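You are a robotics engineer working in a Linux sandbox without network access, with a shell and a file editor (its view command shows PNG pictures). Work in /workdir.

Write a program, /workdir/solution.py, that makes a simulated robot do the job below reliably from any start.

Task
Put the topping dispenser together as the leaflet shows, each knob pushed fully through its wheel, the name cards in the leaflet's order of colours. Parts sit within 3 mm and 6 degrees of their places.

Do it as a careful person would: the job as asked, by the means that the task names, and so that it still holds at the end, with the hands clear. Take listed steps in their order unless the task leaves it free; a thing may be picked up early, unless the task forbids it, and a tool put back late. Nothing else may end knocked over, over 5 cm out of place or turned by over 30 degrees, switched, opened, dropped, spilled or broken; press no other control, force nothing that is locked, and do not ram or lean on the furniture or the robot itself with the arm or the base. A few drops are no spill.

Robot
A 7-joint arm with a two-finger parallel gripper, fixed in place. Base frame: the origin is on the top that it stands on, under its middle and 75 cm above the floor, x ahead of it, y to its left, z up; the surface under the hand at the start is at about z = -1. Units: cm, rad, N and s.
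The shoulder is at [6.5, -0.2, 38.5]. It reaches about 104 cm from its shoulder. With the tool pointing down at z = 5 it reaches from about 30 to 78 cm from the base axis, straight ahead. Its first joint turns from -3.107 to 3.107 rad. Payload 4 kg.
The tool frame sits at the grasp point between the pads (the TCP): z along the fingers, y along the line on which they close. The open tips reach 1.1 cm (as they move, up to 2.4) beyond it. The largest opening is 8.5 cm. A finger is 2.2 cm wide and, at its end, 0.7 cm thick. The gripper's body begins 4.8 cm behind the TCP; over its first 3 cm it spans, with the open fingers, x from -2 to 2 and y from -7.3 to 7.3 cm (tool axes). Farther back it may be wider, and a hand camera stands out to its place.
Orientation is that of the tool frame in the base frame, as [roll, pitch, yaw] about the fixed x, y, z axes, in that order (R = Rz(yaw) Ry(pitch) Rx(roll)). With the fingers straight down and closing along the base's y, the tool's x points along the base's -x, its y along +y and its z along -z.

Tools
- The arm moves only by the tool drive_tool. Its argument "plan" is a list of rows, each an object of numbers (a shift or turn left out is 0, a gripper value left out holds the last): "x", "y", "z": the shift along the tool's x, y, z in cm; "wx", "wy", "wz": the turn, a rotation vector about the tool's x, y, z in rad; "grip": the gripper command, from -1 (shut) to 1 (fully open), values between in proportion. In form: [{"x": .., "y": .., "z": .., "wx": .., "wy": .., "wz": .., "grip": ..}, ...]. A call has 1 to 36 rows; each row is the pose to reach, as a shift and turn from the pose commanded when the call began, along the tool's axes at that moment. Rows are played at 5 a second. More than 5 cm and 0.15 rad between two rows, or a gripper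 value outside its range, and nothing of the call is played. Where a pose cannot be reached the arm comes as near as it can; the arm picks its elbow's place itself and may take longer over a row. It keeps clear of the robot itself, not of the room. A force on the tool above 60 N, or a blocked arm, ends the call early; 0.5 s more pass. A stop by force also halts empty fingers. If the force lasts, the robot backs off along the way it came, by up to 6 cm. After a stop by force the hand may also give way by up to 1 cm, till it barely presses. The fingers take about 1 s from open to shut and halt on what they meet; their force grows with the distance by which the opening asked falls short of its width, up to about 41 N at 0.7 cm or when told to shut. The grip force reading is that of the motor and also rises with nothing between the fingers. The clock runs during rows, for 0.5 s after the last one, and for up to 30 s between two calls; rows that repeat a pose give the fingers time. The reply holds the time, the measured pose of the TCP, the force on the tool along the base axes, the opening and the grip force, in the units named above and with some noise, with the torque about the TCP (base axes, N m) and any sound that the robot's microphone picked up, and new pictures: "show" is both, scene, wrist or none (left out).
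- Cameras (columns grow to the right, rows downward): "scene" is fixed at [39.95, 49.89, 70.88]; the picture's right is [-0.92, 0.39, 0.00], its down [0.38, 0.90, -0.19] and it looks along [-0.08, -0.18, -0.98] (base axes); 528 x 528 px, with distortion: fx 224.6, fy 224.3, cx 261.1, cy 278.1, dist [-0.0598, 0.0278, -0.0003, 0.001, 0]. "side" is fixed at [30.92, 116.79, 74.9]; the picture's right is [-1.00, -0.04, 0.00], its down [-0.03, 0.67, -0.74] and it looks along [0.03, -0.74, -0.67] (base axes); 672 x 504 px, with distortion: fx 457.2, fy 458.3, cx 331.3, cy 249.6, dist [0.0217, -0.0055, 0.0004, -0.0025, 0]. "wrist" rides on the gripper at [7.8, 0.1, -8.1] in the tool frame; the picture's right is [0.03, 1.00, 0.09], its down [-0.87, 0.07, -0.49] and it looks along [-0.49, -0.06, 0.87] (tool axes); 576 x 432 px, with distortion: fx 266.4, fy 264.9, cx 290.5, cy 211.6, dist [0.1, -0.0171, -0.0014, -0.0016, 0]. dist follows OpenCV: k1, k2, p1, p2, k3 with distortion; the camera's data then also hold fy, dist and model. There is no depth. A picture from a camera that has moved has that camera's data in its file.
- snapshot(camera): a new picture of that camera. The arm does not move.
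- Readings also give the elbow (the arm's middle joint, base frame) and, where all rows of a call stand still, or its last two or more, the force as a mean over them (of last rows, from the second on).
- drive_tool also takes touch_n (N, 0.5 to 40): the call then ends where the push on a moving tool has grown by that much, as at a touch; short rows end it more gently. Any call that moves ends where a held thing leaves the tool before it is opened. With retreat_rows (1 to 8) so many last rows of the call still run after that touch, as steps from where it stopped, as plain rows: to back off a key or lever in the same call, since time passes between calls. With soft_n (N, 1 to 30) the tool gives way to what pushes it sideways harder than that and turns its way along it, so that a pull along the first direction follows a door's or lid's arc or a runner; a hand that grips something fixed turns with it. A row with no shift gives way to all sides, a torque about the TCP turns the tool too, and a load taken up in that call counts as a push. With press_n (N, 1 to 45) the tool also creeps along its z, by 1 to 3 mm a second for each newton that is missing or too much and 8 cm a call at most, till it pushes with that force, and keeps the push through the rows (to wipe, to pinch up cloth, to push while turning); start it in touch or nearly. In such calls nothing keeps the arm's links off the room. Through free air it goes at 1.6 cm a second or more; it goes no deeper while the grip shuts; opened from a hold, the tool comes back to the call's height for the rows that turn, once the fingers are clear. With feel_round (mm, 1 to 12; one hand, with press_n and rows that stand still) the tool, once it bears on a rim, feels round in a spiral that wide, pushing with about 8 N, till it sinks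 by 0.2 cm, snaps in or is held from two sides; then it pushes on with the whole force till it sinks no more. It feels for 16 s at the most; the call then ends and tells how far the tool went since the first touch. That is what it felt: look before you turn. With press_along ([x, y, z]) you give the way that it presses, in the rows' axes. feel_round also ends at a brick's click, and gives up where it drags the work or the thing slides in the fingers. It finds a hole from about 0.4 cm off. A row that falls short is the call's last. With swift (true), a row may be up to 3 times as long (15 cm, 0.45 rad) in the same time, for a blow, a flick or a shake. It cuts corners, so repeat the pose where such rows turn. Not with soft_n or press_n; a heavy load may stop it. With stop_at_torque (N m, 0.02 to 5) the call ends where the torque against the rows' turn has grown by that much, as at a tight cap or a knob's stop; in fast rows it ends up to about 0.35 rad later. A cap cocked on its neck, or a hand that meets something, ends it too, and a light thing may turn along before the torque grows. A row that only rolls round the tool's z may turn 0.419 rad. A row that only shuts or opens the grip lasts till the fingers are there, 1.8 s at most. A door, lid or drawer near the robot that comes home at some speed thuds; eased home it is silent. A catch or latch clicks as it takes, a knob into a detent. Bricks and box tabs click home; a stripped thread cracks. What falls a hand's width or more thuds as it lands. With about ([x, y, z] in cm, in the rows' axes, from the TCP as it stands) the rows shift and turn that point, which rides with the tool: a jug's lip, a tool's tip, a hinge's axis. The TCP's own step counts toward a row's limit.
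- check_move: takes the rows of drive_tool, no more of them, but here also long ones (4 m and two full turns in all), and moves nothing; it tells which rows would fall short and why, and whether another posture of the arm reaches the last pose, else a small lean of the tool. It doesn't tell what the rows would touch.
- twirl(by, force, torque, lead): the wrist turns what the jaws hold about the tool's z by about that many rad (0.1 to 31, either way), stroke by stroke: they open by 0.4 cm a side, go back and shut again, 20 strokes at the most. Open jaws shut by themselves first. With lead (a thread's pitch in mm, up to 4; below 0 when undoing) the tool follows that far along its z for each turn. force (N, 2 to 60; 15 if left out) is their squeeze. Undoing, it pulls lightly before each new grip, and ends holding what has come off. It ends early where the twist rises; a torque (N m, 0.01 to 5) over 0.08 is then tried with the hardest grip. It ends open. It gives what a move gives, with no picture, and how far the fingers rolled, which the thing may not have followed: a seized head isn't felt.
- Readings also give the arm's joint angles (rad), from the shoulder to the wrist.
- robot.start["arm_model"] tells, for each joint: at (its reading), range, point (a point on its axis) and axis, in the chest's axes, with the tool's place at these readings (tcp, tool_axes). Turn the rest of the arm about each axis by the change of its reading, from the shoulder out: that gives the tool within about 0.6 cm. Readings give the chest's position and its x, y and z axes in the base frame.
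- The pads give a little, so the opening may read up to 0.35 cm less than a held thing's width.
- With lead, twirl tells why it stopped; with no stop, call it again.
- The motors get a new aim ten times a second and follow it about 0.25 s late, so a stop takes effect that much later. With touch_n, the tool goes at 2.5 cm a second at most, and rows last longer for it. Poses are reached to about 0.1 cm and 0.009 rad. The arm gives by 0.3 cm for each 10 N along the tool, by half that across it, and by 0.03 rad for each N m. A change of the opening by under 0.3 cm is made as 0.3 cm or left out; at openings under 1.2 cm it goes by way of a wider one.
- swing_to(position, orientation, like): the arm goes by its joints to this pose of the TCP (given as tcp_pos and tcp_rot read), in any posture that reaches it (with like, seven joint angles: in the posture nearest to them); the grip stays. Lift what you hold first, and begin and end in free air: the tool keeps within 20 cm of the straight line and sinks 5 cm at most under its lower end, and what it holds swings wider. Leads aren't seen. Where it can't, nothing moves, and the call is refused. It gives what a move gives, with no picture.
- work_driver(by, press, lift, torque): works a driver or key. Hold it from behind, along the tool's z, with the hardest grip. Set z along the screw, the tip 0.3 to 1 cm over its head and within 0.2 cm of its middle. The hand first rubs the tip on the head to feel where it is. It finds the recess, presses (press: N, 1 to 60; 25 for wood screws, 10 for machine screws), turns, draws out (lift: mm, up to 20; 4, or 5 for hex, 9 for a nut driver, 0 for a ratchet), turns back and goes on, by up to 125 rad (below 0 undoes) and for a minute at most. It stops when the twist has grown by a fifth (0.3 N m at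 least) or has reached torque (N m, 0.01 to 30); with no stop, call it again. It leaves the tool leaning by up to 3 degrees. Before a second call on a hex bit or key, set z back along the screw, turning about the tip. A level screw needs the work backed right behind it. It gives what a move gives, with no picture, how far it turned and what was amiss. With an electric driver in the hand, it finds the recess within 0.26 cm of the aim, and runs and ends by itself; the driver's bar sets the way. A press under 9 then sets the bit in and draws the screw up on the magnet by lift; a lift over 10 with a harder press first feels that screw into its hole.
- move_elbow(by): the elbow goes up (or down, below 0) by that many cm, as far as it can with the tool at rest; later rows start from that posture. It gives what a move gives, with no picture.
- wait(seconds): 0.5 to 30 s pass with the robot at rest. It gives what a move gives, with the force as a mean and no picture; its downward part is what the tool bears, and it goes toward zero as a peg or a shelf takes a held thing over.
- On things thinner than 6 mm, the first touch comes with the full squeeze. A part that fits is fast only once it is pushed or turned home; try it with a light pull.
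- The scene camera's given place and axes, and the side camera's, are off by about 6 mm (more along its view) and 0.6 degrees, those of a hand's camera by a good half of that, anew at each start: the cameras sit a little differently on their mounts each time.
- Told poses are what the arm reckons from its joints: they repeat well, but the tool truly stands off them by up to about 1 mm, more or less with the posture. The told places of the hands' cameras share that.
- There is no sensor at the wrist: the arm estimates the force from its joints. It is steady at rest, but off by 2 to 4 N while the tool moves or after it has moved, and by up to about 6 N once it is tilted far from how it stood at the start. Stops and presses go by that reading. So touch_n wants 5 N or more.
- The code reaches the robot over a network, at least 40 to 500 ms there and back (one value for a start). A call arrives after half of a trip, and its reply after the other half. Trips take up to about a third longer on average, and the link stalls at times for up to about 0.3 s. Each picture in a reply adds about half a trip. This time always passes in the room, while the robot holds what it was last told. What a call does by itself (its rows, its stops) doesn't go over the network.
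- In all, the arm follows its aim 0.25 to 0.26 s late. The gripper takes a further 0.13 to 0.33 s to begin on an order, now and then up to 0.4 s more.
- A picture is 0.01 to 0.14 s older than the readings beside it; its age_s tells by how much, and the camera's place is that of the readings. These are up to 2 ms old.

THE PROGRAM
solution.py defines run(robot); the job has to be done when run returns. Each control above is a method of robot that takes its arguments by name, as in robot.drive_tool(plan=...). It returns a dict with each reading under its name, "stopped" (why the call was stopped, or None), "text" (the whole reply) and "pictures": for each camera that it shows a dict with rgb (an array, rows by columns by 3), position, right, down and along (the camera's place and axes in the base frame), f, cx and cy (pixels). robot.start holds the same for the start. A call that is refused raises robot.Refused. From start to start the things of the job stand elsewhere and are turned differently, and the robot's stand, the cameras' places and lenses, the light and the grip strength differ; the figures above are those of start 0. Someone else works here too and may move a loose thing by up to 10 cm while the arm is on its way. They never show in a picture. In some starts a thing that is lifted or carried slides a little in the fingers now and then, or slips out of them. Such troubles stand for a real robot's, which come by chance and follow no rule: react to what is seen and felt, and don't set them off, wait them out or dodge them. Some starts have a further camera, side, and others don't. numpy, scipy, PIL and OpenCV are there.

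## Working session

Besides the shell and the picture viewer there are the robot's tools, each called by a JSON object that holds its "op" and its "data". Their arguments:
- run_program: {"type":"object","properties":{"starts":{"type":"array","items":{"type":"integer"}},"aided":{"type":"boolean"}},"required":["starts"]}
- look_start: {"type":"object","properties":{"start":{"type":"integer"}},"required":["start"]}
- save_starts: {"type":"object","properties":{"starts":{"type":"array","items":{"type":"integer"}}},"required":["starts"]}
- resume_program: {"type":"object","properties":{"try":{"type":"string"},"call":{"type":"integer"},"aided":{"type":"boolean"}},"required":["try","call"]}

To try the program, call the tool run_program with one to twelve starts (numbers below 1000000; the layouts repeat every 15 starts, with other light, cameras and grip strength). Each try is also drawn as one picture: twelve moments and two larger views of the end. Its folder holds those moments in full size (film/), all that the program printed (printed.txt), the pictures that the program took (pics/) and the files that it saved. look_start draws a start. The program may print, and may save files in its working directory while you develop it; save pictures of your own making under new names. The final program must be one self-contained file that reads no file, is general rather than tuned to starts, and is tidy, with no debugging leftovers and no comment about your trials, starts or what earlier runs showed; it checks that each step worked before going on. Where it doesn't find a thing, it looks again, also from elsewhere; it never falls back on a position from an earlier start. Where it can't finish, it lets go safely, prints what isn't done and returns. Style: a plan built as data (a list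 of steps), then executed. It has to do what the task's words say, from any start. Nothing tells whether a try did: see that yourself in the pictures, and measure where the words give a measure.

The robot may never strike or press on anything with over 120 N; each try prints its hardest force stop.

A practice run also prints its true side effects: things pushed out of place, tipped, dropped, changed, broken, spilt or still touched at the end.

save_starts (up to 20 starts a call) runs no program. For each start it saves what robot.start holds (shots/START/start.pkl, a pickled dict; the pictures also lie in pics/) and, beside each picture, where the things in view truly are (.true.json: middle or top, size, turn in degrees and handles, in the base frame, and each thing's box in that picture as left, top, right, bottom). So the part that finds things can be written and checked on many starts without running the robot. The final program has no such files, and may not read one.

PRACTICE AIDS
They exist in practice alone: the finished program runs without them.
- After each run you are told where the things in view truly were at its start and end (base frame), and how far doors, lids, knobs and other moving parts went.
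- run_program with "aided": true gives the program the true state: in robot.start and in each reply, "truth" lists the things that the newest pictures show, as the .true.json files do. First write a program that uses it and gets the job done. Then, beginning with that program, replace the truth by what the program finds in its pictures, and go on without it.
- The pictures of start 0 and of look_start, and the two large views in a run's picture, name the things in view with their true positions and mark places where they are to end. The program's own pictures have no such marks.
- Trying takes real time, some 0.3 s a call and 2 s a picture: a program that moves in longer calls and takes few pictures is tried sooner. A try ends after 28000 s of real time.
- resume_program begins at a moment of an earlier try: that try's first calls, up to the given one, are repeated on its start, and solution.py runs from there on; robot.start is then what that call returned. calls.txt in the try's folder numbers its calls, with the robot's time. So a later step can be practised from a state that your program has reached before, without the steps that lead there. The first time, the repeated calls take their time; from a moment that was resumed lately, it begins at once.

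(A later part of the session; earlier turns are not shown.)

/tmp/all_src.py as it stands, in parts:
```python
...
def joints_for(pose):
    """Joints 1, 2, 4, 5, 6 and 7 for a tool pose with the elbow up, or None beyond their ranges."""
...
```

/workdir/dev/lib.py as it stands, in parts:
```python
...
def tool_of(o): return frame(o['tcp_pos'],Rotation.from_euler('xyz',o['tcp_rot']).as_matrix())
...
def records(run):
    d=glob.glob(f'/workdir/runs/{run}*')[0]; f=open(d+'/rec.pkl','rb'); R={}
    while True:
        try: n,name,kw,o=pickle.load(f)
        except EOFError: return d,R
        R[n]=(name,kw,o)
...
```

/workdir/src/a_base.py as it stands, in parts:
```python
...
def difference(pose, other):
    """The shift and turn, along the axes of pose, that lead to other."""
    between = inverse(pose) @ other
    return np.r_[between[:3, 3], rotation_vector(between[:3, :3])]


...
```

{"op": "run_program", "data": {"starts": [0,1,2,3,4,5,6,7]}}

```text
start 0: the program crashed; ended at 59 s after 18 calls; force stops 0; side effects: none; picture: runs/010_start0/film.png
truly, at the start (base frame, cm): topping dispenser stand middle [27.9, 28.1, 3.3], turned 101.0 degrees; crumb catcher middle [40.9, 36.1, -0.2], turned 104.0 degrees; granola name card middle [22.5, 56.2, 1.1], turned 107.0 degrees; wheel chute middle [11.3, 48.4, 2.3], turned 77.0 degrees; portion wheel middle [39.1, 63.4, 1.1], turned 90.0 degrees; dispenser knob middle [28.0, 60.0, 1.3], turned 58.0 degrees; topping hopper middle [55.9, -3.0, 4.8], turned 91.0 degrees; hopper lid middle [48.1, 14.1, 0.7], turned 123.0 degrees; raisins name card middle [20.2, 63.5, 1.1], turned -73.0 degrees; wheel chute middle [8.5, 60.3, 2.3], turned 85.0 degrees; portion wheel middle [37.9, 70.3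, 1.1], turned 115.0 degrees; dispenser knob middle [25.8, 66.4, 1.3], turned 98.0 degrees; topping hopper middle [42.0, -8.4, 4.8], turned 98.0 degrees; hopper lid middle [36.8, 2.7, 0.7], turned 76.0 degrees; almonds name card middle [17.9, 70.7, 1.1], turned 107.0 degrees; wheel chute middle [9.6, 72.6, 2.3], turned 130.0 degrees
truly, at the end (base frame, cm): topping dispenser stand middle [27.9, 28.1, 3.3], turned 101.0 degrees; crumb catcher middle [40.9, 36.1, -0.2], turned 104.0 degrees; granola name card middle [22.5, 56.2, 1.1], turned 107.0 degrees; wheel chute middle [11.3, 48.4, 2.3], turned 77.0 degrees; portion wheel middle [39.1, 63.4, 1.1], turned 90.0 degrees; dispenser knob middle [28.0, 60.0, 1.3], turned 58.0 degrees; topping hopper middle [55.9, -3.0, 4.8], turned 91.0 degrees; hopper lid middle [48.1, 14.1, 0.7], turned 123.0 degrees; raisins name card middle [20.2, 63.5, 1.1], turned -73.0 degrees; wheel chute middle [8.5, 60.3, 2.3], turned 85.0 degrees; portion wheel middle [37.9, 70.3, 1.1], turned 115.0 degrees; dispenser knob middle [25.8, 66.4, 1.3], turned 98.0 degrees; topping hopper middle [42.0, -8.4, 4.8], turned 98.0 degrees; hopper lid middle [36.8, 2.7, 0.7], turned 76.0 degrees; almonds name card middle [17.9, 70.7, 1.1], turned 107.0 degrees; wheel chute middle [9.6, 72.6, 2.3], turned 130.0 degrees
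Traceback (most recent call last):
  File "solution.py", line 6, in run
    S.find_stand(); r.say('stand',B.stand.pose[:3,3],B.stand.merit)
    ~~~~~~~~~~~~^^
  File "/tmp/all_src.py", line 1027, in find_stand
    raise Trouble("the stand wasn't found")
lib.Trouble: the stand wasn't found

start 1: the program ran to its end; ended at 37 s after 23 calls; force stops 0; side effects: none; picture: runs/010_start1/film.png
truly, at the start (base frame, cm): topping dispenser stand middle [28.4, 21.9, 4.0], turned 84.0 degrees; crumb catcher middle [50.3, 18.8, 0.5], turned 85.0 degrees; granola name card middle [35.8, 53.5, 1.8], turned 81.0 degrees; wheel chute middle [24.2, 47.5, 3.0], turned 94.0 degrees; portion wheel middle [22.6, 66.7, 1.8], turned 70.0 degrees; dispenser knob middle [39.9, 44.1, 2.0], turned 102.0 degrees; topping hopper middle [52.4, -19.1, 5.5], turned 91.0 degrees; hopper lid middle [51.0, -7.4, 1.4], turned 87.0 degrees; raisins name card middle [34.5, 46.0, 1.8], turned -99.0 degrees; wheel chute middle [29.2, 55.5, 3.0], turned 62.0 degrees; portion wheel middle [53.4, 56.4, 1.8], turned 104.0 degrees; dispenser knob middle [41.3, 50.6, 2.0], turned 98.0 degrees; topping hopper middle [38.7, -15.8, 5.5], turned 95.0 degrees; hopper lid middle [39.9, -2.9, 1.4], turned 78.0 degrees; almonds name card middle [37.0, 61.0, 1.8], turned 81.0 degrees; wheel chute middle [54.7, 44.6, 3.0], turned 73.0 degrees
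truly, at the end (base frame, cm): topping dispenser stand middle [28.4, 21.9, 4.0], turned 84.0 degrees; crumb catcher middle [50.3, 18.8, 0.5], turned 85.0 degrees; granola name card middle [35.8, 53.5, 1.8], turned 81.0 degrees; wheel chute middle [24.2, 47.5, 3.0], turned 94.0 degrees; portion wheel middle [22.6, 66.7, 1.8], turned 70.0 degrees; dispenser knob middle [39.9, 44.1, 2.0], turned 102.0 degrees; topping hopper middle [52.4, -19.1, 5.5], turned 91.0 degrees; hopper lid middle [51.0, -7.4, 1.4], turned 87.0 degrees; raisins name card middle [34.5, 46.0, 1.8], turned -99.0 degrees; wheel chute middle [29.2, 55.5, 3.0], turned 62.0 degrees; portion wheel middle [53.4, 56.4, 1.8], turned 104.0 degrees; dispenser knob middle [41.3, 50.6, 2.0], turned 98.0 degrees; topping hopper middle [38.7, -15.8, 5.5], turned 95.0 degrees; hopper lid middle [39.9, -2.9, 1.4], turned 78.0 degrees; almonds name card middle [37.0, 61.0, 1.8], turned 81.0 degrees; wheel chute middle [54.7, 44.6, 3.0], turned 73.0 degrees
23 37.1 -1.1058565883284202 0

start 2: the program ran to its end; ended at 122 s after 54 calls; force stops 0; side effects: none; picture: runs/010_start2/film.png
truly, at the start (base frame, cm): topping dispenser stand middle [36.2, 12.7, 4.3], turned 46.0 degrees; crumb catcher middle [56.3, 0.2, 0.8], turned 55.0 degrees; granola name card middle [66.5, 37.0, 2.1], turned -127.0 degrees; wheel chute middle [83.8, 28.5, 3.3], turned 58.0 degrees; portion wheel middle [54.6, 39.5, 2.1], turned 27.0 degrees; dispenser knob middle [64.1, 21.9, 2.2], turned 57.0 degrees; topping hopper middle [33.7, -33.9, 5.7], turned 60.0 degrees; hopper lid middle [44.6, -23.7, 1.6], turned 33.0 degrees; raisins name card middle [61.9, 30.9, 2.1], turned 53.0 degrees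; wheel chute middle [75.3, 14.3, 3.3], turned 13.0 degrees; portion wheel middle [81.6, 22.1, 2.1], turned 58.0 degrees; dispenser knob middle [67.2, 26.0, 2.2], turned 51.0 degrees; topping hopper middle [23.5, -29.6, 5.7], turned 47.0 degrees; hopper lid middle [34.5, -16.7, 1.6], turned 55.0 degrees; almonds name card middle [57.3, 24.8, 2.1], turned 53.0 degrees; wheel chute middle [62.5, 45.6, 3.3], turned 89.0 degrees
truly, at the end (base frame, cm): topping dispenser stand middle [36.2, 12.7, 4.3], turned 46.0 degrees; crumb catcher middle [56.3, 0.2, 0.8], turned 55.0 degrees; granola name card middle [66.5, 37.0, 2.1], turned -127.0 degrees; wheel chute middle [83.8, 28.5, 3.3], turned 58.0 degrees; portion wheel middle [54.6, 39.5, 2.1], turned 27.0 degrees; dispenser knob middle [64.1, 21.9, 2.2], turned 57.0 degrees; topping hopper middle [33.7, -33.9, 5.7], turned 60.0 degrees; hopper lid middle [44.6, -23.7, 1.6], turned 33.0 degrees; raisins name card middle [61.9, 30.9, 2.1], turned 53.0 degrees; wheel chute middle [75.3, 14.3, 3.3], turned 13.0 degrees; portion wheel middle [81.6, 22.1, 2.1], turned 58.0 degrees; dispenser knob middle [67.2, 26.0, 2.2], turned 51.0 degrees; topping hopper middle [23.5, -29.6, 5.7], turned 47.0 degrees; hopper lid middle [34.5, -16.7, 1.6], turned 55.0 degrees; almonds name card middle [57.3, 24.8, 2.1], turned 53.0 degrees; wheel chute middle [62.5, 45.6, 3.3], turned 89.0 degrees
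54 121.3 -0.05145362233893527 1

start 3: the program ran to its end; ended at 92 s after 45 calls; force stops 0; side effects: none; picture: runs/010_start3/film.png
truly, at the start (base frame, cm): topping dispenser stand middle [28.1, 13.4, 4.3], turned 88.0 degrees; crumb catcher middle [49.3, 15.3, 0.8], turned 98.0 degrees; granola name card middle [31.6, 46.4, 2.1], turned -88.0 degrees; wheel chute middle [26.1, 38.5, 3.3], turned 99.0 degrees; portion wheel middle [51.5, 39.2, 2.0], turned 81.0 degrees; dispenser knob middle [39.4, 46.2, 2.2], turned 101.0 degrees; topping hopper middle [53.3, -22.7, 5.7], turned 75.0 degrees; hopper lid middle [49.5, -7.4, 1.6], turned 76.0 degrees; raisins name card middle [31.0, 61.6, 2.1], turned -88.0 degrees; wheel chute middle [20.8, 49.4, 3.3], turned 65.0 degrees; portion wheel middle [19.3, 62.3, 2.0], turned 96.0 degrees; dispenser knob middle [37.5, 52.0, 2.2], turned 87.0 degrees; topping hopper middle [35.5, -21.6, 5.7], turned 96.0 degrees; hopper lid middle [37.2, -10.5, 1.6], turned 90.0 degrees; almonds name card middle [31.3, 54.0, 2.1], turned -88.0 degrees; wheel chute middle [51.5, 46.5, 3.3], turned 73.0 degrees
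truly, at the end (base frame, cm): topping dispenser stand middle [28.1, 13.4, 4.3], turned 88.0 degrees; crumb catcher middle [49.3, 15.3, 0.8], turned 98.0 degrees; granola name card middle [31.6, 46.4, 2.1], turned -88.0 degrees; wheel chute middle [26.1, 38.5, 3.3], turned 99.0 degrees; portion wheel middle [51.5, 39.2, 2.0], turned 81.0 degrees; dispenser knob middle [39.4, 46.2, 2.2], turned 101.0 degrees; topping hopper middle [53.3, -22.7, 5.7], turned 75.0 degrees; hopper lid middle [49.5, -7.4, 1.6], turned 76.0 degrees; raisins name card middle [31.0, 61.6, 2.1], turned -88.0 degrees; wheel chute middle [20.8, 49.4, 3.3], turned 65.0 degrees; portion wheel middle [19.3, 62.3, 2.0], turned 96.0 degrees; dispenser knob middle [37.5, 52.0, 2.2], turned 87.0 degrees; topping hopper middle [35.5, -21.6, 5.7], turned 96.0 degrees; hopper lid middle [37.2, -10.5, 1.6], turned 90.0 degrees; almonds name card middle [31.3, 54.0, 2.1], turned -88.0 degrees; wheel chute middle [51.5, 46.5, 3.3], turned 73.0 degrees
45 91.6 -0.05887016966040491 1

start 4: the program ran to its end; ended at 97 s after 45 calls; force stops 0; side effects: none; picture: runs/010_start4/film.png
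truly, at the start (base frame, cm): topping dispenser stand middle [26.3, 23.4, 3.9], turned 89.0 degrees; crumb catcher middle [47.1, 16.3, 0.4], turned 82.0 degrees; granola name card middle [33.7, 58.0, 1.7], turned 88.0 degrees; wheel chute middle [25.2, 45.9, 2.9], turned 72.0 degrees; portion wheel middle [51.7, 46.0, 1.7], turned 84.0 degrees; dispenser knob middle [39.8, 51.4, 1.9], turned 61.0 degrees; topping hopper middle [48.6, -21.2, 5.4], turned 93.0 degrees; hopper lid middle [50.5, -7.3, 1.3], turned 76.0 degrees; raisins name card middle [33.9, 65.6, 1.7], turned 88.0 degrees; wheel chute middle [56.2, 52.7, 2.9], turned 78.0 degrees; portion wheel middle [20.9, 56.6, 1.7], turned 68.0 degrees; dispenser knob middle [39.7, 56.6, 1.9], turned 85.0 degrees; topping hopper middle [38.0, -16.7, 5.4], turned 79.0 degrees; hopper lid middle [38.6, -4.2, 1.3], turned 75.0 degrees; almonds name card middle [33.4, 50.4, 1.7], turned -92.0 degrees; wheel chute middle [26.9, 66.5, 2.9], turned 83.0 degrees
truly, at the end (base frame, cm): topping dispenser stand middle [26.3, 23.4, 3.9], turned 89.0 degrees; crumb catcher middle [47.1, 16.3, 0.4], turned 82.0 degrees; granola name card middle [33.7, 58.0, 1.7], turned 88.0 degrees; wheel chute middle [25.2, 45.9, 2.9], turned 72.0 degrees; portion wheel middle [51.7, 46.0, 1.7], turned 84.0 degrees; dispenser knob middle [39.8, 51.4, 1.9], turned 61.0 degrees; topping hopper middle [48.6, -21.2, 5.4], turned 93.0 degrees; hopper lid middle [50.5, -7.3, 1.3], turned 76.0 degrees; raisins name card middle [33.9, 65.6, 1.7], turned 88.0 degrees; wheel chute middle [56.2, 52.7, 2.9], turned 78.0 degrees; portion wheel middle [20.9, 56.6, 1.7], turned 68.0 degrees; dispenser knob middle [39.7, 56.6, 1.9], turned 85.0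 degrees; topping hopper middle [38.0, -16.7, 5.4], turned 79.0 degrees; hopper lid middle [38.6, -4.2, 1.3], turned 75.0 degrees; almonds name card middle [33.4, 50.4, 1.7], turned -92.0 degrees; wheel chute middle [26.9, 66.5, 2.9], turned 83.0 degrees
45 96.8 -0.6970059271676605 1

start 5: the program crashed; ended at 68 s after 31 calls; force stops 0; side effects: none; picture: runs/010_start5/film.png
truly, at the start (base frame, cm): topping dispenser stand middle [30.9, -1.0, 3.6], turned 49.0 degrees; crumb catcher middle [47.5, -15.8, 0.1], turned 27.0 degrees; granola name card middle [55.0, 13.4, 1.4], turned -133.0 degrees; wheel chute middle [46.6, 15.7, 2.6], turned 61.0 degrees; portion wheel middle [51.3, 22.8, 1.3], turned 40.0 degrees; dispenser knob middle [60.1, 9.8, 1.5], turned 59.0 degrees; topping hopper middle [19.3, -46.3, 5.0], turned 45.0 degrees; hopper lid middle [29.6, -36.3, 0.9], turned 40.0 degrees; raisins name card middle [60.2, 18.9, 1.4], turned -133.0 degrees; wheel chute middle [63.6, -2.4, 2.6], turned 13.0 degrees; portion wheel middle [72.5, -1.1, 1.3], turned 23.0 degrees; dispenser knob middle [65.1, 14.3, 1.5], turned 47.0 degrees; topping hopper middle [10.6, -36.7, 5.0], turned 62.0 degrees; hopper lid middle [23.2, -26.2, 0.9], turned 35.0 degrees; almonds name card middle [65.5, 24.4, 1.4], turned -133.0 degrees; wheel chute middle [81.3, 8.0, 2.6], turned 48.0 degrees
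truly, at the end (base frame, cm): topping dispenser stand middle [30.9, -1.0, 3.6], turned 49.0 degrees; crumb catcher middle [47.5, -15.8, 0.1], turned 27.0 degrees; granola name card middle [55.0, 13.4, 1.4], turned -133.0 degrees; wheel chute middle [46.6, 15.7, 2.6], turned 61.0 degrees; portion wheel middle [51.3, 22.8, 1.3], turned 40.0 degrees; dispenser knob middle [60.1, 9.8, 1.5], turned 59.0 degrees; topping hopper middle [19.3, -46.3, 5.0], turned 45.0 degrees; hopper lid middle [29.6, -36.3, 0.9], turned 40.0 degrees; raisins name card middle [60.2, 18.9, 1.4], turned -133.0 degrees; wheel chute middle [63.6, -2.4, 2.6], turned 13.0 degrees; portion wheel middle [72.5, -1.1, 1.3], turned 23.0 degrees; dispenser knob middle [65.1, 14.3, 1.5], turned 47.0 degrees; topping hopper middle [10.6, -36.7, 5.0], turned 62.0 degrees; hopper lid middle [23.2, -26.2, 0.9], turned 35.0 degrees; almonds name card middle [65.5, 24.4, 1.4], turned -133.0 degrees; wheel chute middle [81.3, 8.0, 2.6], turned 48.0 degrees
Traceback (most recent call last):
  File "solution.py", line 12, in run
    S.calibrate(); r.say('cal',B.stand.pose[:3,3],difference(np.eye(4),h.camera.pose))
    ~~~~~~~~~~~^^
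  File "/tmp/all_src.py", line 1038, in calibrate
    views.append(self.hand.look_at(apply(bench.stand.pose, (0, -2, 7)), 24, unlike(poses)))
                 ~~~~~~~~~~~~~~~~~^^^^^^^^^^^^^^^^^^^^^^^^^^^^^^^^^^^^^^^^^^^^^^^^^^^^^^^^
  File "/tmp/all_src.py", line 988, in look_at
    self.go(pose)
    ~~~~~~~^^^^^^
  File "/tmp/all_src.py", line 971, in go
    raise Trouble(f"the arm was stopped on its way ({self.arm.stopped})")
lib.Trouble: the arm was stopped on its way (None)

start 6: the program ran to its end; ended at 93 s after 46 calls; force stops 0; side effects: none; picture: runs/010_start6/film.png
truly, at the start (base frame, cm): topping dispenser stand middle [38.2, 5.9, 4.2], turned 72.0 degrees; crumb catcher middle [50.8, -8.2, 0.7], turned 54.0 degrees; granola name card middle [62.2, 36.3, 2.0], turned -115.0 degrees; wheel chute middle [49.8, 27.9, 3.2], turned 45.0 degrees; portion wheel middle [72.3, 12.4, 1.9], turned 99.0 degrees; dispenser knob middle [62.8, 21.0, 2.1], turned 40.0 degrees; topping hopper middle [36.1, -42.0, 5.6], turned 37.0 degrees; hopper lid middle [41.6, -29.1, 1.5], turned 60.0 degrees; raisins name card middle [55.9, 22.5, 2.0], turned -115.0 degrees; wheel chute middle [53.4, 36.3, 3.2], turned 54.0 degrees; portion wheel middle [77.8, 17.3, 1.9], turned 50.0 degrees; dispenser knob middle [65.7, 25.8, 2.1], turned 75.0 degrees; topping hopper middle [21.5, -36.5, 5.6], turned 55.0 degrees; hopper lid middle [27.4, -23.4, 1.5], turned 69.0 degrees; almonds name card middle [59.0, 29.4, 2.0], turned -115.0 degrees; wheel chute middle [58.6, 44.1, 3.2], turned 31.0 degrees
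truly, at the end (base frame, cm): topping dispenser stand middle [38.2, 5.9, 4.2], turned 72.0 degrees; crumb catcher middle [50.8, -8.2, 0.7], turned 54.0 degrees; granola name card middle [62.2, 36.3, 2.0], turned -115.0 degrees; wheel chute middle [49.8, 27.9, 3.2], turned 45.0 degrees; portion wheel middle [72.3, 12.4, 1.9], turned 99.0 degrees; dispenser knob middle [62.8, 21.0, 2.1], turned 40.0 degrees; topping hopper middle [36.1, -42.0, 5.6], turned 37.0 degrees; hopper lid middle [41.6, -29.1, 1.5], turned 60.0 degrees; raisins name card middle [55.9, 22.5, 2.0], turned -115.0 degrees; wheel chute middle [53.4, 36.3, 3.2], turned 54.0 degrees; portion wheel middle [77.8, 17.3, 1.9], turned 50.0 degrees; dispenser knob middle [65.7, 25.8, 2.1], turned 75.0 degrees; topping hopper middle [21.5, -36.5, 5.6], turned 55.0 degrees; hopper lid middle [27.4, -23.4, 1.5], turned 69.0 degrees; almonds name card middle [59.0, 29.4, 2.0], turned -115.0 degrees; wheel chute middle [58.6, 44.1, 3.2], turned 31.0 degrees
46 92.7 -0.14752195459822215 1

start 7: the program ran to its end; ended at 97 s after 41 calls; force stops 0; side effects: none; picture: runs/010_start7/film.png
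truly, at the start (base frame, cm): topping dispenser stand middle [32.8, 15.6, 3.5], turned 81.0 degrees; crumb catcher middle [49.2, 14.8, 0.0], turned 91.0 degrees; granola name card middle [31.9, 54.5, 1.3], turned -84.0 degrees; wheel chute middle [51.6, 49.6, 2.5], turned 91.0 degrees; portion wheel middle [25.1, 59.7, 1.2], turned 93.0 degrees; dispenser knob middle [39.6, 39.0, 1.4], turned 106.0 degrees; topping hopper middle [48.6, -24.5, 4.9], turned 62.0 degrees; hopper lid middle [48.9, -7.0, 0.8], turned 98.0 degrees; raisins name card middle [33.5, 39.3, 1.3], turned -83.0 degrees; wheel chute middle [25.1, 47.9, 2.5], turned 95.0 degrees; portion wheel middle [26.7, 40.4, 1.2], turned 91.0 degrees; dispenser knob middle [39.3, 47.6, 1.4], turned 96.0 degrees; topping hopper middle [35.4, -22.5, 4.9], turned 87.0 degrees; hopper lid middle [36.2, -8.2, 0.8], turned 93.0 degrees; almonds name card middle [32.7, 46.9, 1.3], turned -84.0 degrees; wheel chute middle [51.6, 40.6, 2.5], turned 79.0 degrees
truly, at the end (base frame, cm): topping dispenser stand middle [32.8, 15.6, 3.5], turned 81.0 degrees; crumb catcher middle [49.2, 14.8, 0.0], turned 91.0 degrees; granola name card middle [31.9, 54.5, 1.3], turned -84.0 degrees; wheel chute middle [51.6, 49.6, 2.5], turned 91.0 degrees; portion wheel middle [25.1, 59.7, 1.2], turned 93.0 degrees; dispenser knob middle [39.6, 39.0, 1.4], turned 106.0 degrees; topping hopper middle [48.6, -24.5, 4.9], turned 62.0 degrees; hopper lid middle [48.9, -7.0, 0.8], turned 98.0 degrees; raisins name card middle [33.5, 39.3, 1.3], turned -83.0 degrees; wheel chute middle [25.1, 47.9, 2.5], turned 95.0 degrees; portion wheel middle [26.7, 40.4, 1.2], turned 91.0 degrees; dispenser knob middle [39.3, 47.6, 1.4], turned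 96.0 degrees; topping hopper middle [35.4, -22.5, 4.9], turned 87.0 degrees; hopper lid middle [36.2, -8.2, 0.8], turned 93.0 degrees; almonds name card middle [32.7, 46.9, 1.3], turned -84.0 degrees; wheel chute middle [51.6, 40.6, 2.5], turned 79.0 degrees
41 96.2 -0.9044320014165129 1
```

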